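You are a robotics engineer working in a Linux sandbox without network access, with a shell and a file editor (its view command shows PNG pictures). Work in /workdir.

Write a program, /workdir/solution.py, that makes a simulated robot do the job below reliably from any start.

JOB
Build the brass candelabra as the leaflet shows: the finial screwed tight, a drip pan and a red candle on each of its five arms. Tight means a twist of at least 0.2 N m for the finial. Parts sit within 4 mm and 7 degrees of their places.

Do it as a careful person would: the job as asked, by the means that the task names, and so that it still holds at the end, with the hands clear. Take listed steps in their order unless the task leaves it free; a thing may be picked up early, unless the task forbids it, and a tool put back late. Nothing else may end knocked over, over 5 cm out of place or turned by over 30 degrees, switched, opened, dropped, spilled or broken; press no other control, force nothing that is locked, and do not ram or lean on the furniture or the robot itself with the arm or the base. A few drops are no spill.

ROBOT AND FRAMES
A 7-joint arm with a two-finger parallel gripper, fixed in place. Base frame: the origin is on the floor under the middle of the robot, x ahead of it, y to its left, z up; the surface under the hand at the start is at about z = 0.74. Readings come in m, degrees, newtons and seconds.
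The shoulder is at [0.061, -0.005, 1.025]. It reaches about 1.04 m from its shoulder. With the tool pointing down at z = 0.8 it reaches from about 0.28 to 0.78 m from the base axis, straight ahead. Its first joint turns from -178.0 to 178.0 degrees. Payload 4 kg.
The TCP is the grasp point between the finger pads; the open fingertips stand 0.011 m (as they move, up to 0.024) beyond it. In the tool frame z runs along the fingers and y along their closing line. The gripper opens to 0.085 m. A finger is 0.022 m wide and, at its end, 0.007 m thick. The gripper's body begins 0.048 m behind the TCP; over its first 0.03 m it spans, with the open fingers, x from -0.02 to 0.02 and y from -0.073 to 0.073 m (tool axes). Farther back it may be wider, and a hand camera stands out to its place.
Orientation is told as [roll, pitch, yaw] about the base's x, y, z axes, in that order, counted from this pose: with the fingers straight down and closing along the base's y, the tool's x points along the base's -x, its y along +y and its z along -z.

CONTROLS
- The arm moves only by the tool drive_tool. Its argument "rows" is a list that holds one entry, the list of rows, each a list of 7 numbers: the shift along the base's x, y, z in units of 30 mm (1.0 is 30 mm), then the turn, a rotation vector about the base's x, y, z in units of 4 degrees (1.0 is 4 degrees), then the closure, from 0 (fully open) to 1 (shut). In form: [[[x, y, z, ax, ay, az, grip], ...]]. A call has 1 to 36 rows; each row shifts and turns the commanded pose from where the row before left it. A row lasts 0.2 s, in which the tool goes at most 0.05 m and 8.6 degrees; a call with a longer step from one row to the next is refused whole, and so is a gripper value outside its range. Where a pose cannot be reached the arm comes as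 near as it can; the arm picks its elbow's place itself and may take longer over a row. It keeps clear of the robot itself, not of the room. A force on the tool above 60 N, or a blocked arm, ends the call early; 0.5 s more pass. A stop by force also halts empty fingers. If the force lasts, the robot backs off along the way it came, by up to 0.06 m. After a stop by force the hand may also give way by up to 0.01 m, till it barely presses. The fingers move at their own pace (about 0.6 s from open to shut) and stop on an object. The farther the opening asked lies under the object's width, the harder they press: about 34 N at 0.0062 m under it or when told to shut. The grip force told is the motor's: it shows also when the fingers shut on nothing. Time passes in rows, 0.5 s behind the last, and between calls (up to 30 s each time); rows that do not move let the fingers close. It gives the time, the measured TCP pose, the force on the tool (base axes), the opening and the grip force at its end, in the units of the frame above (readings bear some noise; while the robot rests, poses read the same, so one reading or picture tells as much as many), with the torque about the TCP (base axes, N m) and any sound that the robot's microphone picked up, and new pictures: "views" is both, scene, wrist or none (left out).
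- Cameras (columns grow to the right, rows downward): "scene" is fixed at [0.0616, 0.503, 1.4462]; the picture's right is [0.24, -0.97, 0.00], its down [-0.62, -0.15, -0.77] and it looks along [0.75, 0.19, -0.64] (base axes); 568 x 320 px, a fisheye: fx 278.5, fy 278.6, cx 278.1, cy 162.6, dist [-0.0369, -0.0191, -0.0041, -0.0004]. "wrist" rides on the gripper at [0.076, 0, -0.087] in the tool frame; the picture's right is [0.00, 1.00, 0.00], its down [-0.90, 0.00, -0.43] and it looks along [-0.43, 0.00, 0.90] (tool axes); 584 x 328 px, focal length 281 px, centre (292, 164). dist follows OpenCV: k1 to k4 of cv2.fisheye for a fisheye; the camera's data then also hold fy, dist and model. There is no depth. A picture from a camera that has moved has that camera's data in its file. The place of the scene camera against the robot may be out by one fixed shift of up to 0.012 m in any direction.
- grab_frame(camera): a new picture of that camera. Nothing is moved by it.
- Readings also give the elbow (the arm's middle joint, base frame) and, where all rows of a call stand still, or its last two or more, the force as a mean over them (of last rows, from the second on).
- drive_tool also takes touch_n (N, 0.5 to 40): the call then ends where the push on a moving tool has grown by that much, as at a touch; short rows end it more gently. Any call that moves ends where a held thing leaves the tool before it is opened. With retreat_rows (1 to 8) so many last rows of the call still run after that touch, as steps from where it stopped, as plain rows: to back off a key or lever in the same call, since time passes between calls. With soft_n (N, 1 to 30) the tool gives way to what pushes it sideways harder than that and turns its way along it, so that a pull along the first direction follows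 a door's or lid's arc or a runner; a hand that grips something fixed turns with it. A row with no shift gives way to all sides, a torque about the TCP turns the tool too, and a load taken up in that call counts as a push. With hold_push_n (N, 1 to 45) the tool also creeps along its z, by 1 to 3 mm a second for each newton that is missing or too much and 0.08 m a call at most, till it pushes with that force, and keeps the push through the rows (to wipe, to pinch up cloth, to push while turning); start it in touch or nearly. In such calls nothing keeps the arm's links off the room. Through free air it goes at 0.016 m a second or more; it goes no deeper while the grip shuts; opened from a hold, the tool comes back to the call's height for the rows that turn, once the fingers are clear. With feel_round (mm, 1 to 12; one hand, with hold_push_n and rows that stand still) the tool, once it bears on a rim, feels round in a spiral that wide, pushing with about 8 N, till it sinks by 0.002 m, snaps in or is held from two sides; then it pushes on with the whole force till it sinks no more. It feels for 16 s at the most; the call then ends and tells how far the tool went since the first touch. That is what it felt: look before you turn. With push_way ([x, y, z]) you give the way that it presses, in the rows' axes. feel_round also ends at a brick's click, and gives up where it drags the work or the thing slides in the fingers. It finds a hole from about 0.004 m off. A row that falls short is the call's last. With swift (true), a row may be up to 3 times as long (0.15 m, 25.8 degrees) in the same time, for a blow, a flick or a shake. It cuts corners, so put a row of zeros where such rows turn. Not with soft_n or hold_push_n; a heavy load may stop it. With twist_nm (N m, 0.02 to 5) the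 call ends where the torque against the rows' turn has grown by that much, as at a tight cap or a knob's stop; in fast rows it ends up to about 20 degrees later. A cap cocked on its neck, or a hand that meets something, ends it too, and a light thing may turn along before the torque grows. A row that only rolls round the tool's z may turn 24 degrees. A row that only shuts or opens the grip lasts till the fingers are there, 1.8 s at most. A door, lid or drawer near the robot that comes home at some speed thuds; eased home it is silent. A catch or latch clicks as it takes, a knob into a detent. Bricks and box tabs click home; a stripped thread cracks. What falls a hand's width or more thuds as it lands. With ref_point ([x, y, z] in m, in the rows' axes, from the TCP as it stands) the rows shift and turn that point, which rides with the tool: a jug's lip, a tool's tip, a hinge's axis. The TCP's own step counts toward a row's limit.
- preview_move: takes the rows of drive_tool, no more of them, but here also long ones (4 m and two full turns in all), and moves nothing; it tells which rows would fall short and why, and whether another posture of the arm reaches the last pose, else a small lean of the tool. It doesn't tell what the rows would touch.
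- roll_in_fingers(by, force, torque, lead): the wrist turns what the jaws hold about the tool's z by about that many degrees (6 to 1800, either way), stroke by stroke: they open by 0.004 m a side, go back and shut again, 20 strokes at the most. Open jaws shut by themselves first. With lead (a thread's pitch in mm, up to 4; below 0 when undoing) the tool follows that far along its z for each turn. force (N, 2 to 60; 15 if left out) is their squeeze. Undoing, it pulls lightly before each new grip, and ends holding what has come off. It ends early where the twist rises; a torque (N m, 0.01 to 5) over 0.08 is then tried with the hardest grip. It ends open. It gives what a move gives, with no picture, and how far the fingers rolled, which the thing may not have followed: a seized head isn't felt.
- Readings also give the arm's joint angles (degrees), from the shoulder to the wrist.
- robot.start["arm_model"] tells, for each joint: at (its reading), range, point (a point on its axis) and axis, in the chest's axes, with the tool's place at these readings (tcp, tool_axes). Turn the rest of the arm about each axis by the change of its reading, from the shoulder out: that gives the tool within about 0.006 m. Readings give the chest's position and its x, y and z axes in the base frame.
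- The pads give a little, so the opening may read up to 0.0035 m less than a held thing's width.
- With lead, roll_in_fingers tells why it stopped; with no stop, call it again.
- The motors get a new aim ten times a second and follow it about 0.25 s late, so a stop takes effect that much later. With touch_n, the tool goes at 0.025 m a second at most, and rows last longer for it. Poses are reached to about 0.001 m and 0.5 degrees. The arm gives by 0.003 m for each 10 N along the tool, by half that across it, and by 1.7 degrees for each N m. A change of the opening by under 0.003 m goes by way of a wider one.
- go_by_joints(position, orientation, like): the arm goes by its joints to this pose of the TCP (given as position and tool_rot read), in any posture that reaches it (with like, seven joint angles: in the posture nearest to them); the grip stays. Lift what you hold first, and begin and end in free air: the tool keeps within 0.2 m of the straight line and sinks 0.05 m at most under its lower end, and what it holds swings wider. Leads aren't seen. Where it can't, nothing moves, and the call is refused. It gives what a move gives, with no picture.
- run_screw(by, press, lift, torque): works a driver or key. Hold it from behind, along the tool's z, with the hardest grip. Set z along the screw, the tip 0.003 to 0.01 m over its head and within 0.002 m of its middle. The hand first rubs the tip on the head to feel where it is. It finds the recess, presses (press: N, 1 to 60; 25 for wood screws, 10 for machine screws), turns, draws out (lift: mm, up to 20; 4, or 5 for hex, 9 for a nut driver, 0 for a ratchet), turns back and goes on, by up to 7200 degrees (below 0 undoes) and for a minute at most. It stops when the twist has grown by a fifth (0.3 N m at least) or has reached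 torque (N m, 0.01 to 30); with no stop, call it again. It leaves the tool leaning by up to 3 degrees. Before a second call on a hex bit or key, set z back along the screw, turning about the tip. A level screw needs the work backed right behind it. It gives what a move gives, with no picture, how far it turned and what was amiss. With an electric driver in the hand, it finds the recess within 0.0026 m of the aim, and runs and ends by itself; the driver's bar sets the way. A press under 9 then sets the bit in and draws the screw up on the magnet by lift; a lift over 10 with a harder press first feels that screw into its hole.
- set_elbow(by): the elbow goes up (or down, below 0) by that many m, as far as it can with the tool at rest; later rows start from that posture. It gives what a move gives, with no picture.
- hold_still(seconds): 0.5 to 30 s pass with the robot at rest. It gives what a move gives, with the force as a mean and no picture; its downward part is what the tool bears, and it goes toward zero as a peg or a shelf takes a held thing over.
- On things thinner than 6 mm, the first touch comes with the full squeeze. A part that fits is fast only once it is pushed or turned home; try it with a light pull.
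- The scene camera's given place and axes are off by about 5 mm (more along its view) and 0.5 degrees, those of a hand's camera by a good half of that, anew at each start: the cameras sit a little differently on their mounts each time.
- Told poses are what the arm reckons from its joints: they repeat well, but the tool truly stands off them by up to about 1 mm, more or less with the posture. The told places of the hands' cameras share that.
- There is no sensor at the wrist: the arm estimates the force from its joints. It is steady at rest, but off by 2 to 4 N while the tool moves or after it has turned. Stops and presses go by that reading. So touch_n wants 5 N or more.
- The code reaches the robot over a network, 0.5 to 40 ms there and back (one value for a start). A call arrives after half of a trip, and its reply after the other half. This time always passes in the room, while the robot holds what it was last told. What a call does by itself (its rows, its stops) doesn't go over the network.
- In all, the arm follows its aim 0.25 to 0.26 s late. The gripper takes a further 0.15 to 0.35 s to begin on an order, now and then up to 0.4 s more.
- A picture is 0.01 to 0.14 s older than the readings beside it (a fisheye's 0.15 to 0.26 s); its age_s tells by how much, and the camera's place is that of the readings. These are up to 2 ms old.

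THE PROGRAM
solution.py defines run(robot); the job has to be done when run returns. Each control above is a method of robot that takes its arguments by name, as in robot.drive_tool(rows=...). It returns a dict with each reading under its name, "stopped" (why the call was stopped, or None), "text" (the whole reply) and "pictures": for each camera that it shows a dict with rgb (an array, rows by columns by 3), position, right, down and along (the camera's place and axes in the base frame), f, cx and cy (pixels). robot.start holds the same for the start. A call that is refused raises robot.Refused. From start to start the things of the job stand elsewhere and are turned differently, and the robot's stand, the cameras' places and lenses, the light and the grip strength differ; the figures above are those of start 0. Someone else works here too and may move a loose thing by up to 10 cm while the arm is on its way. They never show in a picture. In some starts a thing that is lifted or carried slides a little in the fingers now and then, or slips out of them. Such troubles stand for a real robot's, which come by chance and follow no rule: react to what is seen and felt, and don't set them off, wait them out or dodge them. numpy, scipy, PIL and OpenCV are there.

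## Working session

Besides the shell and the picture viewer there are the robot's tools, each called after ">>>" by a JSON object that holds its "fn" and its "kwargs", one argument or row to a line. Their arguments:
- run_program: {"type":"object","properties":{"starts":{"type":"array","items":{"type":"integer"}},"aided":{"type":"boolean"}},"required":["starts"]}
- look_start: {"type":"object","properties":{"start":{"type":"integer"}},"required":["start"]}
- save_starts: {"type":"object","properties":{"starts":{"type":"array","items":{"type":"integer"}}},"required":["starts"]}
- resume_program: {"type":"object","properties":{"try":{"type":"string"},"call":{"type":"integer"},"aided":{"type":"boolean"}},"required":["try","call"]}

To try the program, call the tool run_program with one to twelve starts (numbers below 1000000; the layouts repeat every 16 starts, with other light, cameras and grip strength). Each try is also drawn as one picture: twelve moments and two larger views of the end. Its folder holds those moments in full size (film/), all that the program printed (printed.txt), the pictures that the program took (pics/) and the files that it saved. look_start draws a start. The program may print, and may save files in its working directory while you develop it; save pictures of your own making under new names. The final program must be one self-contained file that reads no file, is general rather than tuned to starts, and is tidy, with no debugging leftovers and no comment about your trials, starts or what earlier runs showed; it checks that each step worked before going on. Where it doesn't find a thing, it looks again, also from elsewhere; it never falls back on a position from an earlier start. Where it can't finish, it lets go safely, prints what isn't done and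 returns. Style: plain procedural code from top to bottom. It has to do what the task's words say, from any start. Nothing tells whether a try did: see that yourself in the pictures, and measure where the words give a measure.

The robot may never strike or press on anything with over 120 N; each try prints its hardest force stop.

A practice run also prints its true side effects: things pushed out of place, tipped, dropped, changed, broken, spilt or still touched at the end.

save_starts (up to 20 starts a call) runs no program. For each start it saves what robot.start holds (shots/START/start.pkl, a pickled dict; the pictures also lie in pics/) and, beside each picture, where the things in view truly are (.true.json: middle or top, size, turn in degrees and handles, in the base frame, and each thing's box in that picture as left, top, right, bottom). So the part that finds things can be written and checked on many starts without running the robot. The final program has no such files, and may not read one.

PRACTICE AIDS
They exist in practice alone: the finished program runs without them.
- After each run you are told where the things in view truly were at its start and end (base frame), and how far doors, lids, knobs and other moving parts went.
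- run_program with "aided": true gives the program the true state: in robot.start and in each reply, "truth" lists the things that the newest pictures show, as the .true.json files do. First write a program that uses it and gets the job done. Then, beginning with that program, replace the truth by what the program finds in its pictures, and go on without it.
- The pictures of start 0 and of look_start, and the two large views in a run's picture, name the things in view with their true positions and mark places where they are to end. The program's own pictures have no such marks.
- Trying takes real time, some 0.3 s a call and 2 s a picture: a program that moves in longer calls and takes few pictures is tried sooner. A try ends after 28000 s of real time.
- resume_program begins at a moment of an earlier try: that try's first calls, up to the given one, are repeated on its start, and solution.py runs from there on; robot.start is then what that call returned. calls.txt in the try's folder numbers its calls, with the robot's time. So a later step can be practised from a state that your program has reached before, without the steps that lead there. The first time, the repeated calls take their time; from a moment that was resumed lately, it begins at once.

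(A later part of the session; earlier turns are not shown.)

```bash
cd /workdir; cat src/p4_move.py src/p5_grip.py
```

```text
# ---------------------------------------------------------------- moving

UPPER_ARM, FOREARM, HAND_LENGTH = 0.4208, 0.3143, 0.31
WIDEST = 0.085


class Trouble(Exception):
    """A step did not go as it should; it may be tried again."""


def hand(heading, lean=0.0):
    """The tool's axes with its camera side towards heading and the fingers leaning that way."""
    return spin(heading - 180, lean) @ TOOL_DOWN


def facing(R):
    return heading_of(R[:, 1]) + 90


def bearing(p):
    return heading_of(p - W["shoulder"])


def joints_for(p, R, flipped=False):
    """Joint angles for a pose, with the elbow up and the wrist bent down or flipped; None if out of reach."""
    wrist = p - HAND_LENGTH * R[:, 2] - W["shoulder"]
    cosine = (wrist @ wrist - UPPER_ARM ** 2 - FOREARM ** 2) / (2 * UPPER_ARM * FOREARM)
    if abs(cosine) >= 1:
        return None
    elbow = math.acos(cosine)
    lift = math.atan2(gap(wrist, (0, 0)), wrist[2]) - math.atan2(FOREARM * math.sin(elbow), UPPER_ARM + FOREARM * cosine)
    M = spin(heading_of(wrist), math.degrees(lift + elbow)).T @ R
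    roll, twist = heading_of(M[:, 2]), heading_of(M[2] * [-1, 1, 1])
    bend = angle_between(M[:, 2], UP) * (-1 if flipped else 1)
    return np.array([heading_of(wrist), math.degrees(lift), 0, math.degrees(elbow),
                     wrapped(180 * flipped - roll), bend, wrapped(180 * flipped + 180 - twist)])


def ease(p, R, flipped=False):
    """How many degrees the joints keep from awkward angles at a pose; below 0 it should not be used."""
    q = joints_for(p, R, flipped)
    if q is None:
        return -90
    return min(q[3] - 20, 140 - q[3], (150 if flipped else 115) - abs(q[4]), abs(q[5]) - 14, 111 - abs(q[5]),
               160 - abs(q[6]))


def note(reply):
    """Takes in the readings of a reply; a held part rides with the tool, unless it has left it."""
    W["reply"], W["p"], W["opening"] = reply, np.array(reply["position"]), reply["grip_width"]
    W["R"] = Rotation.from_euler("xyz", reply["tool_rot"], degrees=True).as_matrix() @ TOOL_DOWN
    for part in parts(state="held"):
        part["R"], part["t"] = W["R"] @ part["hold"][0], W["p"] + W["R"] @ part["hold"][1]
        if W["closure"] == 1 and (W["opening"] < 0.003 or "left the tool" in (reply["stopped"] or "")):
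            forget(part)
            W["aim"] = W["p"], W["R"]
            raise Trouble(f"the {part['kind']} slipped out of the fingers")
    return reply


def forget(part):
    W["parts"] = [p for p in W["parts"] if p is not part]
    W["stale"] = True


def drive(poses, **options):
    """Sends the tool through poses that lie a row apart; tells whether it got to the last."""
    rows, (p, R) = [], W["aim"]
    for next_p, next_R in poses:
        turn = Rotation.from_matrix(next_R @ R.T).as_rotvec(degrees=True)
        rows.append([float(x) for x in (*(next_p - p) / 0.03, *turn / 4, W["closure"])])
        p, R = next_p, next_R
    for start in range(0, len(rows), 36):
        if note(W["robot"].drive_tool(rows=[rows[start:start + 36]], **options))["stopped"]:
            break
    miss, twist = W["p"] - p, Rotation.from_matrix(W["R"] @ R.T).as_rotvec()
    arrived = not W["reply"]["stopped"] and np.linalg.norm(miss) < 0.0025 and np.linalg.norm(twist) < 0.04
    W["aim"] = (p + 0.3 * miss, turned(0.3 * twist) @ R) if arrived else (W["p"], W["R"])
    return arrived


def between(start, end, step=0.04, turn=7.0):
    """Poses a row apart on the straight way from start to end."""
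    (p, R), (end_p, end_R) = start, end
    twist = Rotation.from_matrix(end_R @ R.T).as_rotvec()
    count = math.ceil(max(np.linalg.norm(end_p - p) / step, math.degrees(np.linalg.norm(twist)) / turn, 1))
    return [(p + (end_p - p) * s, turned(twist * s) @ R) for s in np.arange(1, count + 1) / count]


def go(p, R=None, step=0.04, **options):
    return drive(between(W["aim"], (p, W["aim"][1] if R is None else R), step), **options)


def rise(by, step=0.04):
    return go(W["aim"][0] + UP * by, step=step)


def set_opening(width):
    W["closure"] = float(np.clip(1 - width / WIDEST, 0, 1))
    drive([W["aim"]] * 3)


def feel_to(p, R=None, step=0.02):
    """Moves on gently until p or a touch, and returns how far short it stays."""
    for _ in range(4):
        before = W["p"]
        if go(p, R, step, touch_n=8) or not W["reply"]["stopped"] or np.linalg.norm(W["p"] - before) < 0.003:
            break
    return np.linalg.norm(W["p"] - p)


def settle(p, R):
    """Comes down to a pose until it is met closely, since very small moves are not followed."""
    for _ in range(5):
        drive(between(W["aim"], (p + UP * 0.004, R)) + [(p, R)] * 2)
        if gap(W["p"], p) < 0.0003:
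            break


def look():
    drive([W["aim"]], views="wrist")
    return make_view(W["reply"]["pictures"]["wrist"], W["p"], W["R"], W["opening"])


def block(low, high):
    """Points over the faces of a box."""
    grid = np.meshgrid(*[np.linspace(a, b, 2 + int((b - a) / 0.007)) for a, b in zip(low, high)])
    points = np.array(grid).reshape(3, -1).T
    return points[(np.isclose(points, low) | np.isclose(points, high)).any(1)]


def hand_skin(opening):
    """Points all over the hand, its camera and the wrist, in the tool's axes."""
    y, z, wide = opening / 2, fingertip(opening), 0.063 + 0.12 * opening
    finger = [block((-0.011, y, z - 0.038), (0.011, y + 0.008, z)),
              block((-0.014, y, z - 0.045), (0.014, y + 0.014, z - 0.022)),
              block((-0.02, y, -0.048), (0.02, y + 0.028, z - 0.045)),
              block((-0.02, 0, -0.085), (0.02, wide, -0.048))]
    around = np.array([spin(a)[:, 0] for a in range(0, 360, 10)])
    wrist = [around * (0.04 if back < 0.13 else 0.049) - UP * back for back in np.arange(0.07, 0.32, 0.008)]
    camera = block((0.04, -0.021, -0.124), (0.103, 0.021, -0.072))
    return np.vstack(finger + [points * [1, -1, 1] for points in finger] + wrist + [camera])


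def heights(things):
    """The top of these parts and of the clutter, over each cell of the map."""
    top = W["table"] + np.where(W["clutter"] > 0, W["clutter"], -1)
    for part in things:
        points = body(part)
        np.maximum.at(top, cell_of(points), points[:, 2])
    return np.float32(top)


def others(part):
    return [p for p in parts() if p is not part]


def travel(p, R, opening=None, flipped=None):
    """Goes up, over all that stands in the way, and down to a pose."""
    if opening is not None:
        W["closure"] = float(np.clip(1 - opening / WIDEST, 0, 1))
    if flipped is not None and flipped != W["flipped"]:
        flip_wrist(flipped)
    start, start_R = W["aim"]
    cloud = np.vstack([hand_skin(WIDEST)[::3]] + [(body(q) - W["p"]) @ W["R"] for q in parts(state="held")])
    top = cv2.dilate(heights([q for q in parts() if q["state"] != "held"]), disc(0.036))
    top = np.maximum(top, W["table"] + 0.1)
    swing = wrapped(facing(R) - bearing(p)) + wrapped(bearing(p) - bearing(start)) - wrapped(facing(start_R) - bearing(start))
    tilt = Rotation.from_matrix((spin(swing) @ start_R).T @ R).as_rotvec()
    count = math.ceil(max(gap(p, start) / 0.04, abs(swing) / 6.5, math.degrees(np.linalg.norm(tilt)) / 4, 1))
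    way = [(start + (p - start) * s, spin(swing * s) @ start_R @ turned(tilt * s)) for s in np.arange(count + 1) / count]
    need = np.array([(top[cell_of(cloud @ B.T + q)] - cloud @ B[2]).max() + 0.018 for q, B in way])
    need = np.maximum(need, [q[2] for q, _ in way])
    level = np.minimum(np.maximum.accumulate(need), np.maximum.accumulate(need[::-1])[::-1])
    way = [W["aim"]] + [(np.r_[q[:2], z], B) for (q, B), z in zip(way, level)]
    poses = [pose for a, b in zip(way, way[1:]) for pose in between(a, b, 0.045, 8.2)]
    arrived, like = drive(poses), joints_for(*way[-1], W["flipped"])
    if not arrived or like is not None and abs(like - W["reply"]["joint angles"]).max() > 70:
        regain(*way[-1])
    if not go(p, R) and np.linalg.norm(W["p"] - p) > 0.006:
        raise Trouble("the way down was blocked")


def by_joints(p, R, flipped):
    like = joints_for(p, R, flipped)
    if like is None:
        raise Trouble("a pose is out of reach")
    angles = Rotation.from_matrix(R @ TOOL_DOWN).as_euler("xyz", degrees=True)
    note(W["robot"].go_by_joints(position=p.tolist(), orientation=angles.tolist(), like=like.tolist()))
    W["aim"] = W["p"], W["R"]


def regain(p, R):
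    """Brings the arm back into its planned posture, well above everything, and then to the pose."""
    if W["reply"]["stopped"]:
        raise Trouble("the way was blocked")
    high = max(p[2], 1.06)
    while joints_for(np.r_[p[:2], high], R, W["flipped"]) is None and high > p[2]:
        high -= 0.01
    go(np.r_[W["p"][:2], max(high, W["p"][2])])
    by_joints(np.r_[p[:2], high], R, W["flipped"])
    go(p, R)


def flip_wrist(flipped):
    """Changes between the two postures of the wrist, high over the near edge of the table."""
    spot = W["shoulder"] + spin(75)[:, 0] * 0.53 + UP * 0.06
    travel(spot, hand(48, 46 if W["flipped"] else 30))
    by_joints(spot, hand(48, 46 if flipped else 30), flipped)
    W["flipped"] = flipped


def viewpoint(target, heading, lean, distance):
    """The pose from which the camera has the target in the middle of its picture."""
    R = hand(heading, lean)
    return target - R @ (W["lens"] + distance * W["sight"]), R


# ---------------------------------------------------------------- surveying

# the point looked at, and the hand's heading, lean and distance
SURVEY = [((0.48, 0.42), 40, 40, 0.45), ((0.40, 0.33), 40, 25, 0.43), ((0.27, 0.43), -5, 25, 0.36),
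          ((0.27, 0.45), 60, 0, 0.38), ((0.22, 0.47), 65, 25, 0.43), ((0.10, 0.70), 80, 38, 0.44),
          ((0.27, 0.43), 125, 25, 0.36)]
WIDER_SURVEY = [((0.55, 0.28), 20, 30, 0.40), ((0.45, 0.55), 45, 40, 0.40), ((0.25, 0.68), 70, 40, 0.40),
                ((0.08, 0.55), 90, 25, 0.42)]


def look_from(places):
    views = []
    for spot, heading, lean, distance in places:
        p, R = viewpoint(np.r_[spot, W["table"]], heading, lean, distance)
        p[2] = max([p[2]] + [body(part)[:, 2].max() + 0.05 for part in parts(state="mounted")])
        travel(p, R, WIDEST, False)
        views.append(look())
    return views


def missing():
    return [kind for kind in COUNT if len(parts(kind)) < COUNT[kind]]


def find_loose(views):
    W["parts"] = parts(state="mounted")
    found = [p for kind in missing() if kind != "arm" for p in find_standing(kind, BENCH, 0.45, views)]
    if "arm" in missing():
        found += find_racked_arms(BENCH, 0.55, views)
    adopt(found, 0.45)


def survey():
    """Looks over the table and finds all parts that are not mounted; looks again if one is missing or has moved."""
    for _ in range(3):
        views = look_from(SURVEY)
        if not W["calibrated"]:
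            calibrate(views)
        find_loose(views)
        if missing():
            views += look_from(WIDER_SURVEY)
            find_loose(views)
        if not any(is_gone(part, view) for part in parts(state="loose") for view in views):
            break
    for hub in parts("hub", "loose"):
        turn_to_sockets(hub, hub["views"])
    if not W["calibrated"]:
        fit(parts(), FLAT, (1.5, 1.5), calibrate=True)
    if len(parts("arm", "loose")) == 5:
        W["rack"] = np.mean([arm["t"] for arm in parts("arm")], axis=0)
    map_clutter(views)
    W["calibrated"], W["stale"] = len(missing()) < 3, False


def watch(view):
    """Notes whether a loose part has left its place."""
    W["stale"] |= any(is_gone(part, view) for part in parts(state="loose"))


# ---------------------------------------------------------------- gripping

# width, height of the fingers' lowest corner, height of the hold, and the leans of the hand that will do
GRIPS = dict(foot=(0.008, 0.155, 0.17, (25, 15)), thick=(0.0416, 0.009, 0.018, (25,)),
             hub=(0.0616, 0.004, 0.012, (25, 20)), cover=(0.0516, 0.0015, 0.006, (15, 20, 25)),
             slim=(0.0256, 0.018, 0.029, (20, 10, 30)), finial=(0.0264, 0.003, 0.009, (0,)),
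             pan=(0.055, 0.0015, 0.007, (25, 20, 30)), candle=(0.0188, 0.068, 0.085, (30, 35)))
PLAY = 0.015  # how much wider than a part the fingers open
ARM_LEAN, ARM_WIDTH = 50, 0.0119


def tcp_for(corner, R, width):
    """Where the TCP is when the lowest corner of the fingers is at this point."""
    return corner + R @ (0.011, 0, -fingertip(width))


def grip_pose(kind, t, heading, lean):
    """The pose of the tool that holds an upright part with its axis in the middle of the pads."""
    width, low, hold, _ = GRIPS[kind]
    slope, up = math.tan(math.radians(lean)) + 1e-6, hold - low
    ahead = (min(up / slope, 0.022 / math.cos(math.radians(lean)) - up * slope) - up * slope) / 2
    R = hand(heading, lean)
    return tcp_for(t + spin(heading) @ (-ahead, 0, low), R, width), R


def arm_grip_pose(arm):
    R = arm["R"] @ hand(0, ARM_LEAN)
    return tcp_for(arm["t"] + arm["R"] @ (0.005, 0, 0.002), R, ARM_WIDTH), R


def margins(things):
    """Height maps of these parts and the clutter, widened by growing margins."""
    top = heights(things)
    return [(margin, cv2.dilate(top, disc(margin)) + 0.002) for margin in (0.004, 0.008, 0.012, 0.018)]


def room_for(points, maps):
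    """The widest margin that these points keep, also on their way up."""
    cells = cell_of(points)
    return max([0] + [margin for margin, top in maps if (points[:, 2] > top[cells]).all()])


def best_grip(kind, t, things, leans=None, headings=None):
    """The heading and lean that leave the hand most room round a part at t, and that room."""
    maps, cloud, best = margins(things), hand_skin(GRIPS[kind][0] + PLAY), (-np.inf, 0, 0, -1)
    for rank, lean in enumerate(leans or GRIPS[kind][3]):
        for heading in bearing(t) + np.arange(-150, 151, 10) if headings is None else headings:
            p, R = grip_pose(kind, t, heading, lean)
            comfort = min(ease(p, R), ease(p + UP * 0.11, R))
            if comfort > 0:
                room = room_for(cloud @ R.T + p, maps)
                score = 1000 * room + min(comfort, 25) / 8 - abs(wrapped(heading - bearing(t))) / 50 - rank
                best = max(best, (score + 20 * (room > 0), heading, lean, room))
    return best[1:]


def plan_pick(part, things):
    heading, lean, room = best_grip(part["kind"], part["t"], things)
    return heading, lean, room if room_for(body(part) + UP * 0.045, margins(things)[:1]) else 0


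def confirm(part, give=FLAT):
    """Looks at a part from close by and takes over its place."""
    view = look()
    watch(view)
    seen = refitted(part, [view], give, 8)
    if W["stale"] or seen["share"] < 0.4:
        W["stale"] = True
        raise Trouble(f"things are no longer as they were round the {part['kind']}")
    part.update(seen)
    return view


def close_on(part, p, R, width):
    """Goes down round the part and grips it."""
    go(np.r_[p[:2], min(W["aim"][0][2], p[2] + 0.03)], R)
    if feel_to(p, R) > 0.003:
        W["stale"] = True
        raise Trouble(f"the fingers met something on their way to the {part['kind']}")
    set_opening(0)
    if not width - 0.0055 < W["opening"] < width + 0.003:
        W["stale"] = True
        set_opening(min(max(width, W["opening"]) + PLAY, WIDEST))
        raise Trouble(f"the fingers did not close on the {part['kind']} as they should")
    offset = (part["t"] - W["p"]) @ W["R"] * [1, 0, 1]
    part.update(state="held", hold=(W["R"].T @ part["R"], offset), hidden=(0, 0), width=W["opening"])
    note(W["reply"])


def pick(part):
    """Takes up a part that stands upright."""
    kind = part["kind"]
    heading, lean, room = plan_pick(part, others(part))
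    if room <= 0:
        raise Trouble(f"there is no room to grip the {kind}")
    p, R = grip_pose(kind, part["t"], heading, lean)
    travel(p + UP * 0.075, R, GRIPS[kind][0] + PLAY, False)
    view = confirm(part)
    if kind == "hub":
        turn_to_sockets(part, [view])
        part.update(refitted(part, [view], (5, 5, 0, 0, 0, 5)))
    close_on(part, *grip_pose(kind, part["t"], heading, lean), GRIPS[kind][0])
    part["lean"] = lean
    rise(0.035, 0.012)


def pick_arm(arm):
    """Takes an arm by its root block, levels it so that its peg is free, and draws it out of the rack."""
    p, R = arm_grip_pose(arm)
    travel(p + UP * 0.07, R, 0.034, True)
    confirm(arm, (5, 5, 0.2, 0, 0.2, 3))
    close_on(arm, *arm_grip_pose(arm), ARM_WIDTH)
    level = spin(heading_of(arm["R"][:, 0]), 0.5)
    peg = np.array([-0.0015, 0, -0.008])
    p, R = pose_for(arm, level, peg, arm["t"] + arm["R"] @ peg)
    go(p + UP * 0.002, R)
    rise(0.026, 0.004)


def pose_for(part, R, point, target):
    """The pose of the tool that turns the held part to R and brings this point of it to target."""
    tool = R @ part["hold"][0].T
    return target - R @ point - tool @ part["hold"][1], tool


def upright(part, heading, axis=UP):
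    """The held part's axes when it is set along axis and the hand faces heading."""
    R = spin(heading - facing(W["R"])) @ part["R"]
    across = np.cross(R[:, 2], axis)
    return turned(unit(across) * math.radians(angle_between(R[:, 2], axis))) @ R


def release(part, state, width=None):
    part["state"] = state
    set_opening(min(width or W["opening"] + PLAY, WIDEST))


def study_hold(part, view):
    """Finds in the view how the part sits in the fingers, and masks it for what is looked for next."""
    axes, kind = W["R"], part["kind"]
    pivot = W["p"] + axes[:, 2] * (fingertip(W["opening"]) - 0.012)
    slender = kind in ("arm", "candle")
    best = refitted(part, [view], (1, 1, 0.1, 1, 1, 1) if slender else FLAT, 3, pivot=pivot)
    shifts = np.mgrid[-15:16, 0:1, -15:16].reshape(3, -1).T / 1000
    guesses = []
    for pitch in range(-40, 41, 4):
        turn = turned(axes[:, 1] * math.radians(pitch))
        guess = dict(part, R=turn @ part["R"], t=pivot + turn @ (part["t"] - pivot))
        points, _, normal, _ = [e[::2] for e in sketch(guess, view)]
        score, count = sharpness(view, project(view, (guess["t"] + shifts @ axes.T)[:, None] + points @ guess["R"].T), normal)
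        score = score / np.maximum(count, 0.6 * len(points)) - 2 * np.linalg.norm(shifts, axis=1) - abs(pitch) / 1000
        guesses.append((score.max(), dict(guess, t=guess["t"] + axes @ shifts[score.argmax()])))
    for _, guess in sorted(guesses, key=lambda g: -g[0])[:4]:
        guess = refitted(guess, [view], (2, 0.3, 2, 0.2, 3, 0.2), 0, axes=axes, pivot=pivot)
        if guess["share"] > best["share"] + (0.08 if "slid" not in best else 0):
            best = dict(guess, slid=True)
    part.update(R=best["R"], t=best["t"], share=best["share"], hold=(axes.T @ best["R"], (best["t"] - W["p"]) @ axes))
    hidden = np.zeros_like(view["clear"])
    paint_hull(hidden, view, body(part), 1)
    view["clear"] = view["clear"] * (1 - cv2.dilate(hidden, np.ones((7, 7), np.uint8)))


def room_below(top, level):
    """The distance from each cell to the nearest thing that is higher than level."""
    return cv2.distanceTransform(np.uint8(top <= W["table"] + level), cv2.DIST_L2, 5) * MAP_STEP


def put_down(part):
    """Stands the held part on a free spot away from the candelabra."""
    cells, things = map_cells(), others(part)
    room = np.minimum(room_below(heights(things), -0.01), 0.075)
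    reach = gap(cells, W["shoulder"])
    fits = (reach > 0.38) & (reach < 0.63) & np.all([gap(cells, foot["t"]) > 0.2 for foot in parts("foot")], axis=0)
    spot = cells.reshape(-1, 3)[np.argmax(fits + 10 * room - gap(cells, part["t"]))]
    heading = best_grip(part["kind"], spot, things, [part["lean"]])[0]
    p, R = pose_for(part, upright(part, heading), np.zeros(3), spot)
    travel(p + UP * 0.02, R)
    feel_to(p)
    release(part, "loose")
    rise(0.075)
    part["t"], part["R"] = np.r_[part["t"][:2], W["table"]], spin(heading_of(part["R"][:, 0]))
    confirm(part)
```

```bash
cd /workdir; cat src/p6_job.py src/z_debug.py
```

```text
# ---------------------------------------------------------------- building

ROD_TOP = 0.194
SEATS = dict(thick=0.036, hub=0.091, cover=0.1245, slim=0.1355, finial=0.1805)  # heights over the table
SOCKET = np.array([0.0197, 0, 0.022])  # an arm's place in the hub's axes
PEG_TIP = np.array([-0.0015, 0, -0.02])
CUP_RIM, PAN_SEAT, CANDLE_SEAT = 0.0312, 0.0061, 0.009


def entry_heading():
    """The way that the socket points which takes the next arm."""
    return bearing(the("foot")["t"]) - 18


def shift_candelabra(by):
    for part in parts(state="mounted"):
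        part["t"] = part["t"] + by


def find_rod(view):
    """Takes over the foot's place from the view; searches for it if it has been moved."""
    foot = the("foot")
    seen = refitted(foot, [view], FLAT, 5)
    if seen["share"] < 0.4:
        found = [refitted(dict(foot, t=c["t"]), [view]) for c in candidates("foot", np.eye(3), W["table"], foot["t"], 0.13, [view], 3)]
        seen = max(found + [seen], key=lambda p: p["share"])
    if seen["share"] < 0.4:
        raise Trouble("the foot is not to be seen")
    W["stale"] |= gap(seen["t"], foot["t"]) > 0.01
    shift_candelabra(seen["t"] - foot["t"])
    foot["t"] = seen["t"]


def show(part, p, R, back, aside=0.0):
    """Holds the part a little before its place, so that one picture has both, and sees how it sits in the fingers."""
    travel(p + spin(facing(R)) @ (-back, aside, 0), R)
    view = look()
    study_hold(part, view)
    watch(view)
    return view


def enter(p, R, depth, push, spiral):
    """From just above p, where the part meets its opening, goes in by depth; feels round if it bears on the rim."""
    settle(p + UP * 0.003, R)
    feel_to(p - UP * depth, R, 0.003)
    if W["p"][2] < p[2] - depth + 0.0015:
        return True
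    drive([W["aim"]] * 2, hold_push_n=push, feel_round=spiral, push_way=[0, 0, -1])
    W["aim"] = W["p"], W["R"]
    return W["p"][2] < p[2] - depth + 0.0015


def verify(part, R, t, give=(3, 3, 0, 0, 0, 0)):
    """Looks whether the part that was let go sits in its place."""
    view = look()
    watch(view)
    part.update(R=R, t=t)
    seen = refitted(part, [view], give)
    if seen["share"] < 0.25 or np.linalg.norm(seen["t"] - t) > 0.005:
        forget(part)
        raise Trouble(f"the {part['kind']} is not in its place")
    return seen


def onto_rod(part, depth):
    """Brings the held part over the rod and threads it on by depth."""
    kind, foot = part["kind"], the("foot")
    headings = [bearing(foot["t"])]
    if kind == "hub":
        wanted = facing(W["R"]) + entry_heading() - heading_of(part["R"][:, 0])
        headings = [headings[0] + wrapped(wanted - headings[0], 72)]
    for _ in range(3):
        p, R = pose_for(part, upright(part, headings[0]), np.zeros(3), foot["t"] + UP * (ROD_TOP + 0.02))
        find_rod(show(part, p, R, 0.09))
        p, R = pose_for(part, upright(part, headings[0]), np.zeros(3), foot["t"] + UP * ROD_TOP)
        go(p + UP * 0.02, R)
        if enter(p, R, depth, 8, 4):
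            return
        rise(0.02)
    raise Trouble(f"the {kind} does not go onto the rod")


def stack(part):
    """Threads the held part onto the rod and lowers it to its seat."""
    kind, foot = part["kind"], the("foot")
    onto_rod(part, 0.008)
    seat = foot["t"] + UP * SEATS[kind]
    above = 0.004 if kind == "thick" else 0.001
    if feel_to(*pose_for(part, part["R"], np.zeros(3), seat + UP * above)) > 0.008:
        raise Trouble(f"the {kind} sticks on the rod")
    heading = heading_of(part["R"][:, 0])
    release(part, "mounted")
    rise(max(0.07, foot["t"][2] + ROD_TOP + 0.03 - W["p"][2]))
    verify(part, spin(heading), seat)
    foot.update(state="mounted", hidden=(0.024, SEATS[kind] + SHAPES[kind]["profile"][:, 1].max()))


def screw_on(finial):
    """Sets the finial on the rod's thread and rolls it in the fingers until it is tight."""
    foot = the("foot")
    onto_rod(finial, 0.004)
    finial["state"] = "mounted"
    for _ in range(6):
        reply = note(W["robot"].roll_in_fingers(by=720, force=15, torque=0.3, lead=1.25))
        if reply["stopped"]:
            break
    W["aim"] = W["p"], W["R"]
    release(finial, "mounted", 0.045)
    rise(0.04)
    verify(finial, np.eye(3), foot["t"] + UP * SEATS["finial"])
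    W["tight"] = "torque asked for" in (reply["stopped"] or "")


def arm_place(hub, heading):
    """The axes and origin of the arm in the socket that points nearest to heading."""
    R = min([hub["R"] @ spin(72 * k) for k in range(5)], key=lambda R: abs(wrapped(heading_of(R[:, 0]) - heading)))
    return R, hub["t"] + R @ SOCKET


def turn_about_rod(angle, up=0.0):
    """Swings the tool about the rod."""
    (p, R), centre = W["aim"], the("foot")["t"]
    steps = np.linspace(0, 1, 2 + int(abs(angle) / 6))[1:]
    drive([(centre + spin(angle * s) @ (p - centre) + UP * up * s, spin(angle * s) @ R) for s in steps])


def seat_arms(hub):
    for arm in parts("arm", "mounted"):
        R, t = arm_place(hub, heading_of(arm["R"][:, 0]))
        arm.update(R=R @ spin(0, 1.5), t=t)


def find_hub(view):
    hub = the("hub")
    hub.update(refitted(hub, [view], (1, 1, 0.1, 1, 1, 5), 3, pivot=hub["t"] + UP * 0.011))
    seat_arms(hub)


def plug_in(arm):
    """Plugs the held arm into the free socket, and by it turns the hub on for the next."""
    hub = the("hub")
    for attempt in range(4):
        if attempt == 3:
            raise Trouble("an arm does not go into its socket")
        R, t = arm_place(hub, entry_heading())
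        p, tool = pose_for(arm, R, np.zeros(3), t)
        view = show(arm, p + UP * 0.115, tool, 0.11, 0.06)
        find_rod(view)
        find_hub(view)
        R, t = arm_place(hub, entry_heading())
        p, tool = pose_for(arm, R, PEG_TIP, t + R @ (PEG_TIP * [1, 1, 0]))
        settle(p + UP * 0.095, tool)
        feel_to(p + UP * 0.007)
        if enter(p, tool, 0.006, 5, 3):
            p, tool = pose_for(arm, R, np.zeros(3), t + UP * 0.001)
            if feel_to(p, tool) < 0.004:
                break
        rise(0.11, 0.015)
    last = len(parts("arm", "mounted")) == 4
    heading = heading_of(R[:, 0])
    angle = wrapped(W["final heading"] - heading, 72) if last else entry_heading() - 72 - heading
    turn_about_rod(angle)
    for part in [hub] + parts("arm", "mounted"):
        part["R"] = spin(angle) @ part["R"]
    release(arm, "mounted", 0.017)
    rise(0.025)
    turn_about_rod(-angle, 0.03)
    rise(0.06)
    set_opening(0.07)
    view = look()
    seat_arms(hub)
    find_hub(view)


def find_cup(arm, view):
    arm.update(refitted(arm, [view], (0.3, 0.3, 0.05, 0, 0.5, 3), 4))
    if arm["share"] < 0.3:
        raise Trouble("a cup is not to be seen")


def cup_point(arm, height):
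    return arm["t"] + arm["R"] @ (SHAPES["arm"]["centre"] + UP * height)


def study_cups():
    """Measures the mounted arms from three sides."""
    foot, views = the("foot"), []
    for turn, lean in ((-30, 35), (0, 45), (30, 35)):
        travel(*viewpoint(foot["t"] + UP * 0.125, bearing(foot["t"]) + turn, lean, 0.29), WIDEST, False)
        views.append(look())
    find_rod(views[1])
    spins = [[dict(arm, R=spin(a) @ arm["R"], t=foot["t"] + spin(a) @ (arm["t"] - foot["t"])) for arm in parts("arm", "mounted")]
             for a in np.arange(-36, 36, 0.75)]
    best = max(spins, key=lambda arms: sum(sharpness(view, *sketch(arm, view)[1:3])[0] for arm in arms for view in views[1:2]))
    for arm, guess in zip(parts("arm", "mounted"), best):
        arm.update(refitted(guess, views, (1, 1, 0.5, 1, 2, 3), 3))


def onto_cup(part):
    """Sets the held pan over, or the held candle into, the next cup that has none."""
    kind = part["kind"]
    free = [arm for arm in parts("arm", "mounted") if kind not in arm]
    arm = max(free, key=lambda arm: gap(cup_point(arm, 0), W["shoulder"]))
    seat = PAN_SEAT if kind == "pan" else CANDLE_SEAT
    things = [p for p in others(part) if p is not arm and p is not arm.get("pan")]
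    heading = best_grip(kind, cup_point(arm, seat), things, [part["lean"]])[0]
    for attempt in range(4):
        if attempt == 3:
            raise Trouble(f"a {kind} does not go onto its cup")
        p, R = pose_for(part, upright(part, heading), np.zeros(3), cup_point(arm, CUP_RIM))
        find_cup(arm, show(part, p + UP * 0.025, R, 0.055, 0 if kind == "pan" else 0.03))
        p, R = pose_for(part, upright(part, heading, arm["R"][:, 2]), np.zeros(3), cup_point(arm, CUP_RIM))
        go(p + UP * 0.025, R)
        if enter(p, R, 0.006, 5, 3):
            if feel_to(*pose_for(part, part["R"], np.zeros(3), cup_point(arm, seat + 0.001))) < 0.004:
                break
        rise(0.03, 0.015)
    release(part, "mounted")
    rise(0.06)
    part["hidden"] = (-1, 0.025) if kind == "candle" else (0, 0)
    verify(part, arm["R"], cup_point(arm, seat), (3, 3, 0, 2, 2, 0))
    arm[kind] = part


def clear_sweep():
    """Moves the foot if the arms, as they go round, would meet something, or if it stands out of easy reach."""
    foot, cells = the("foot"), map_cells()
    top, reach = heights([p for p in parts(state="loose") if p is not foot]), gap(cells, W["shoulder"])
    slack = np.min([room_below(top, 0.058) - 0.132, room_below(top, 0.098) - 0.147, 0.66 - reach, reach - 0.5], axis=0)
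    if slack[cell_of(foot["t"])] >= 0:
        return
    floor, spots = room_below(top, -0.01), cells[gap(cells, foot["t"]) < 0.13]
    way = np.min([floor[cell_of(foot["t"] + (spots - foot["t"]) * s)] for s in (0.4, 0.7, 1)], axis=0)
    score = np.minimum(slack[cell_of(spots)], 0.008) + 3 * np.minimum(way - 0.075, 0) - 0.1 * gap(spots, foot["t"])
    spot = spots[score.argmax()]
    if gap(spot, foot["t"]) < 0.005:
        return
    heading, lean, _ = best_grip("foot", foot["t"], [p for p in parts(state="loose") if p is not foot])
    p, R = grip_pose("foot", foot["t"], heading, lean)
    travel(p + spin(heading) @ (-0.06, 0, 0.07), R, 0.04, False)
    find_rod(look())
    p, R = grip_pose("foot", foot["t"], heading, lean)
    go(p + UP * 0.07)
    feel_to(p)
    set_opening(0)
    by = spot - foot["t"]
    rise(0.012, 0.004)
    go(W["aim"][0] + by, step=0.008)
    rise(-0.012, 0.003)
    set_opening(0.04)
    shift_candelabra(by)
    go(p + by + UP * 0.07)
    go(p + by + spin(heading) @ (-0.06, 0, 0.07))
    find_rod(look())


def plan_arms():
    """Chooses how the arms will stand at the end, and returns the loose parts that they would shut in."""
    foot, plans = the("foot"), []
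    near = [p for p in parts(state="loose") if p["kind"] != "arm" and gap(p["t"], foot["t"]) < 0.22]
    for heading in entry_heading() + np.arange(-36, 36, 6):
        hub = dict(the("hub"), R=spin(heading))
        arms = [new_part("arm", *arm_place(hub, heading + 72 * k)[::-1]) for k in range(5)]
        pans = [new_part("pan", cup_point(arm, PAN_SEAT)) for arm in arms]
        rooms = [plan_pick(p, others(p) + arms + (pans if p["kind"] in ("pan", "candle") else []))[2] for p in near]
        shut_in = [p for p, room in zip(near, rooms) if room < 0.008]
        plans.append((sum(5 if p["kind"] == "candle" else 1 for p in shut_in) - sum(rooms), heading, shut_in))
    _, W["final heading"], shut_in = min(plans, key=lambda plan: plan[0])
    return [p for p in shut_in if p["kind"] != "candle"]


def next_part(kind):
    loose = parts(kind, "loose")
    if not loose:
        W["stale"] = True
        raise Trouble(f"no loose {kind} is to be seen")
    if kind == "arm":
        return max(loose, key=lambda arm: gap(arm["t"], W["rack"]) - 0.05 * gap(arm["t"], the("foot")["t"]))
    return max(loose, key=lambda part: min(plan_pick(part, others(part))[2], 0.012) - 0.001 * gap(part["t"], the("foot")["t"]))


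def mount_next(kind):
    """Fetches one more part of this kind and mounts it."""
    if not parts(state="held"):
        if W["stale"]:
            survey()
        if not parts("foot"):
            W["stale"] = True
            raise Trouble("the foot is not to be seen")
        the("foot")["state"] = "mounted"
        if kind in ("thick", "arm"):
            clear_sweep()
        if kind == "arm" and not parts("arm", "mounted"):
            for part in plan_arms():
                pick(part)
                put_down(part)
        if kind == "pan" and not parts("pan", "mounted"):
            study_cups()
        (pick_arm if kind == "arm" else pick)(next_part(kind))
    part = parts(state="held")[0]
    dict(arm=plug_in, finial=screw_on, pan=onto_cup, candle=onto_cup).get(kind, stack)(part)


def run(robot):
    picture = robot.start["pictures"]["wrist"]
    W.update(robot=robot, parts=[], skins={}, fix=np.zeros(6), table=0.74, tone=None, closure=0.0, flipped=False,
             calibrated=False, stale=True, tight=False, clutter=np.zeros((MAP_CELLS, MAP_CELLS), np.float32))
    note(robot.start)
    W["aim"] = W["p"], W["R"]
    W["shoulder"] = np.array(robot.start["chest position"]) + np.array(robot.start["arm_model"]["point"][0]) * [1, 1, 0]
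    W["mount"] = (picture["position"] - W["p"]) @ camera_axes(picture)
    W["lens"], W["sight"] = (picture["position"] - W["p"]) @ W["R"], picture["along"] @ W["R"]
    go(np.r_[W["p"][:2], max(W["p"][2], 1.07)])
    for kind in ("thick", "hub", "arm", "cover", "slim", "finial", "pan", "candle"):
        troubles = 0
        while len(parts(kind, "mounted")) < COUNT[kind]:
            try:
                mount_next(kind)
            except Trouble as trouble:
                print("Trouble:", trouble)
                troubles += 1
                if troubles > 2:
                    return
    rise(0.05)


# ---- development wrappers
import pickle, time, functools
np.set_printoptions(precision=1, suppress=True, linewidth=200)
LOG = open('log.txt', 'w'); D = dict(n=0, depth=0, t0=time.time())
NAMES = dict(foot='foot', thick='thick', hub='socket hub', cover='cover', slim='slim', finial='finial', pan='pan', candle='dinner candle', arm='candelabra arm')
CENTRE = dict(foot=(0,0,.097), thick=(0,0,.0275), hub=(0,0,.011), cover=(0,0,.0055), slim=(0,0,.0225), finial=(0,0,.021), pan=(0,0,.0053), candle=(0,0,.055), arm=(.0575,0,-.006))
def log(*a):
    print(f"{W['reply']['time_s']:6.1f}" if 'reply' in W else '', ' ' * D['depth'], *a, file=LOG, flush=True)
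def vs_truth(p):
    c = p['t'] + p['R'] @ CENTRE[p['kind']]
    T = [t for t in D.get('truth') or [] if NAMES[p['kind']] in t['name']]
    if not T: return 'no truth'
    t = min(T, key=lambda t: np.linalg.norm(c - t['centre']))
    return f"err {(c - t['centre']) * 1000} tilt {angle_between(p['R'][:, 2], UP):.1f}/{t['tilt']} yaw {heading_of(p['R'][:, 0]):.1f}/{t['yaw']}"
def brief(x):
    if isinstance(x, dict): return x.get('kind', 'view')
    if isinstance(x, np.ndarray): return str(x * 1000) if x.ndim == 1 else f'h{facing(x):.0f}/l{angle_between(x[:, 2], -UP):.0f}'
    if isinstance(x, (list, tuple)): return '[' + ','.join(brief(y) for y in x[:5]) + ']'
    return f'{x:.4g}' if isinstance(x, float) else str(x)
def traced(name, after=None, enter=True):
    f = globals()[name]
    def g(*a, **k):
        if enter: log('>', name, *[brief(x) for x in a])
        D['depth'] += 1; D.setdefault('stack', []).append(name)
        try: r = f(*a, **k)
        except Trouble as e:
            log('!!', name, e); raise
        finally: D['depth'] -= 1; D['stack'].pop()
        if after: log('<', name, after(r, *a))
        return r
    globals()[name] = g
_note = note
def note(r):
    if r is not W.get('reply'):
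        D['calls'] = D.get('calls', 0) + 1
        extra = [l for l in r['text'].split('\n') if any(w in l for w in ('heard', 'stopped', 'went since', 'rolled', 'short'))]
        W['reply'] = r
        if extra: log('   #', D['calls'] - 1, ' | '.join(extra)[:200], 'F', r['force'], 'w', r['grip_width'])
    return _note(r)
_look = look
def look():
    v = _look(); D['n'] += 1; D['truth'] = W['reply'].get('truth'); name = f"{D['n']:03d}_{'_'.join(D['stack'][-2:])}"
    slim = lambda p: {k: x for k, x in p.items() if k not in ('views', 'pan', 'candle')}
    pickle.dump(dict(pic=W['reply']['pictures']['wrist'], p=W['p'], R=W['R'], w=W['opening'], truth=D['truth'], parts=[slim(p) for p in parts()],
                     W={k: W[k] for k in ('fix', 'table', 'tone', 'mount', 'shoulder', 'closure')}), open(name + '.pkl', 'wb'))
    log('look', name, 'call', D['calls'] - 1, 'q', np.array(W['reply']['joint angles']).round().astype(int)); return v
err = lambda p: f"miss {(W['p'] - p) * 1000} F {W['reply']['force']}"
for n in ('mount_next', 'pick', 'pick_arm', 'put_down', 'stack', 'screw_on', 'plug_in', 'onto_cup', 'clear_sweep', 'regain', 'flip_wrist'): traced(n)
traced('survey', lambda r: f"fix {W['fix'][:3] * 1000} {np.degrees(W['fix'][3:]) * 10} table {W['table']:.4f} missing {missing()}")
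traced('study_cups', lambda r: ' '.join(f"{a['share']:.2f} {vs_truth(a)};" for a in parts('arm', 'mounted')))
traced('plan_arms', lambda r: f"{W['final heading']:.0f} {brief(r)}", False)
traced('travel', None); traced('show', None, False)
traced('confirm', lambda r, p, *a: f"{p['share']:.2f} {vs_truth(p)}", False)
traced('close_on', lambda r, p, q, *a: f"w {W['opening']} {err(q)}", False)
traced('study_hold', lambda r, p, v: f"{p['share']:.2f} {vs_truth(p)} hold {p['hold'][1] * 1000} w {W['opening']}", False)
traced('find_rod', lambda r, v: f"{the('foot')['t'] * 1000} {agreement(the('foot'), v):.2f} {vs_truth(the('foot'))}", False)
traced('find_hub', lambda r, v: f"{the('hub')['share']:.2f} off rod {(the('hub')['t'] - the('foot')['t']) * 1000} {vs_truth(the('hub'))}", False)
traced('find_cup', lambda r, a, v: f"{a['share']:.2f} cup {cup_point(a, CUP_RIM) * 1000} {vs_truth(a)}", False)
traced('verify', lambda r, p, *a: f"{r['share']:.2f} {(r['t'] - p['t']) * 1000} {vs_truth(r)}", False)
traced('enter', lambda r, p, *a: f"{r} {err(p)}", False)
traced('settle', lambda r, p, *a: err(p), False)
traced('feel_to', lambda r, p, *a: err(p), False)
_watch = watch
def watch(view):
    gone = [(p['kind'], p['t']) for p in parts(state='loose') if is_gone(p, view)]
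    if gone: log('GONE', gone)
    _watch(view)
_run = run
def run(robot):
    D['stack'] = []
    _run(robot); log('end; real', round(time.time() - D['t0']), 'cpu', round(time.process_time()))
    print('mounted', len(parts(state='mounted')), 'tight', W['tight'], 'time', W['reply']['time_s'])
```

```bash
cd /workdir; cat dev.py; cat sh.py; cat lg.sh; ls runs; ls runs/012_start0 | head -100; nproc; free -g
```

```text
import pickle,glob,time,sys,os
_src=''.join(open(f).read() for f in sorted(glob.glob('/workdir/src/p[0-9]*.py')))
exec(compile(_src,'prog','exec'))
np.set_printoptions(precision=2,suppress=True,linewidth=200)
def reset(start=None):
    W.clear(); W.update(parts=[],skins={},fix=np.zeros(6),table=0.74,tone=None,mount=None)
    q=start['pictures']['wrist']; W['mount']=(np.array(q['position'])-start['position'])@camera_axes(q)
def load(f):
    d=pickle.load(open(f,'rb')); v=make_view(d['pic'],d['p'],d['R'],d['w']); v['d']=d; v['name']=f.split('/')[-1][:-4]; return v
def start_of(s): return pickle.load(open(f'/workdir/shots/{s}/start.pkl','rb'))
def draw(v,ps,sc=2,box=None,mask=True,key='rgb'):
    im=v['rgb'][:,:,::-1]*1.2 if key=='rgb' else np.dstack([v[key]*255]*3)
    if mask: im=im+(1-v['clear'][...,None])*[50,0,0]
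    im=np.clip(im,0,255).astype(np.uint8); x0,y0,x1,y1=box or (0,0,584,328)
    M=np.array([[sc,0,-x0*sc+(sc-1)/2],[0,sc,-y0*sc+(sc-1)/2]],np.float32); im=cv2.warpAffine(im,M,(int((x1-x0)*sc),int((y1-y0)*sc)),flags=cv2.INTER_CUBIC)
    for p in ps:
        _,px,n,b=sketch(p,v)
        for q,bb in zip(px,b):
            q=M@np.r_[q,1]
            if abs(q).max()<5000: cv2.circle(im,(int(round(q[0]*8)),int(round(q[1]*8))),7,(255,0,255) if bb else (255,255,0),-1,cv2.LINE_AA,3)
    cv2.putText(im,v.get('name',''),(3,14),0,0.5,(0,255,255),1); return im
def zoom(v,p,size=400,extra=(),pad=6):
    px=project(v,body(p)); c=(px.min(0)+px.max(0))/2; h=np.ptp(px,axis=0).max()/2+pad
    return cv2.resize(draw(v,[p,*extra],size/2/h,(c[0]-h,c[1]-h,c[0]+h,c[1]+h)),(size,size))
def tile(ims,cols,out='/workdir/v/t.png'):
    h=max(i.shape[0] for i in ims); w=max(i.shape[1] for i in ims)
    ims=[cv2.copyMakeBorder(i,0,h-i.shape[0],0,w-i.shape[1],0) for i in ims]
    while len(ims)%cols: ims.append(np.zeros((h,w,3),np.uint8))
    cv2.imwrite(out,np.vstack([np.hstack(ims[i:i+cols]) for i in range(0,len(ims),cols)]))
NAMES=dict(foot='foot',thick='thick',hub='socket hub',cover='cover',slim='slim',finial='finial',pan='pan',candle='dinner candle',arm='candelabra arm')
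def truths(views,kind):
    out=[]
    for v in views:
        for t in v['d']['truth'] or []:
            if NAMES[kind] in t['name'] and not any(np.linalg.norm(np.array(t['centre'])-o['centre'])<0.003 for o in out): out.append(t)
    return out
def recall(f):
    """load a debug pickle: sets W, returns the view"""
    f=glob.glob(f'/workdir/runs/{f}*.pkl')[0] if not f.endswith('.pkl') else f
    d=pickle.load(open(f,'rb')); skins=W.get('skins',{}); W.clear(); W.update(d['W'],parts=d['parts'],skins=skins,p=d['p'],R=d['R'],opening=d['w'],clutter=np.zeros((MAP_CELLS,MAP_CELLS),np.float32),stale=False)
    v=make_view(d['pic'],d['p'],d['R'],d['w']); v['d']=d; v['name']=f.split('/')[-2][:3]+'/'+f.split('/')[-1][:-4]; return v
from dev import *
# sh.py run cols scale n1 n2 ...   (n- : no overlay)
ims=[]
for n in sys.argv[4:]:
    v=recall(f"{sys.argv[1]}/{int(n.rstrip('-')):03d}"); ims.append(draw(v,[] if n.endswith('-') else parts(),float(sys.argv[3]),mask=False))
tile(ims,int(sys.argv[2]))
# usage: lg.sh run from to
grep -v '> travel\|< show' /workdir/runs/$1/log.txt | awk -v a=${2:-0} -v b=${3:-99999} '$1>=a && $1<=b' | sed 's/  */ /g; s/stopped in row \([0-9]*\): the force on the tool changed.*F/TOUCH \1 F/; s/ call / c/; s/look \([0-9]*\)_[a-z_]*/pic\1/' | cut -c1-${4:-170}
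002_start1
003_start0
004_start0
005_start0
006_start0
007_start0
008_start0
009_start0
010_start0
010_start1
010_start2
010_start3
010_start4
010_start5
010_start6
010_start7
011_start10
011_start11
011_start12
011_start13
011_start14
011_start15
011_start8
011_start9
012_start0
012_start11
001_mount_next_survey.pkl
002_mount_next_survey.pkl
003_mount_next_survey.pkl
004_mount_next_survey.pkl
005_mount_next_survey.pkl
006_mount_next_survey.pkl
007_mount_next_survey.pkl
008_pick_confirm.pkl
009_stack_show.pkl
010_stack_verify.pkl
011_pick_confirm.pkl
012_stack_show.pkl
013_stack_verify.pkl
014_pick_confirm.pkl
015_put_down_confirm.pkl
016_pick_arm_confirm.pkl
017_plug_in_show.pkl
018_mount_next_plug_in.pkl
019_pick_arm_confirm.pkl
020_plug_in_show.pkl
021_mount_next_plug_in.pkl
022_pick_arm_confirm.pkl
023_plug_in_show.pkl
024_mount_next_plug_in.pkl
025_pick_arm_confirm.pkl
026_plug_in_show.pkl
027_mount_next_plug_in.pkl
028_pick_arm_confirm.pkl
029_plug_in_show.pkl
030_mount_next_plug_in.pkl
031_pick_confirm.pkl
032_stack_show.pkl
033_stack_verify.pkl
034_pick_confirm.pkl
035_stack_show.pkl
036_stack_verify.pkl
037_pick_confirm.pkl
038_screw_on_show.pkl
039_screw_on_verify.pkl
040_mount_next_study_cups.pkl
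041_mount_next_study_cups.pkl
042_mount_next_study_cups.pkl
043_pick_confirm.pkl
044_onto_cup_show.pkl
045_onto_cup_verify.pkl
046_pick_confirm.pkl
047_onto_cup_show.pkl
048_onto_cup_verify.pkl
049_pick_confirm.pkl
050_onto_cup_show.pkl
051_onto_cup_verify.pkl
052_pick_confirm.pkl
053_onto_cup_show.pkl
054_onto_cup_verify.pkl
055_pick_confirm.pkl
056_onto_cup_show.pkl
057_onto_cup_verify.pkl
058_pick_confirm.pkl
059_onto_cup_show.pkl
060_onto_cup_verify.pkl
061_pick_confirm.pkl
062_onto_cup_show.pkl
063_onto_cup_verify.pkl
064_pick_confirm.pkl
065_onto_cup_show.pkl
066_onto_cup_verify.pkl
067_pick_confirm.pkl
068_onto_cup_show.pkl
069_onto_cup_verify.pkl
070_pick_confirm.pkl
071_onto_cup_show.pkl
072_onto_cup_verify.pkl
calls.txt
film
film.png
log.txt
pics
printed.txt
solution.py
2
               total        used        free      shared  buff/cache   available
Mem:               3           0           3           0           0           3
Swap:              0           0           0
```

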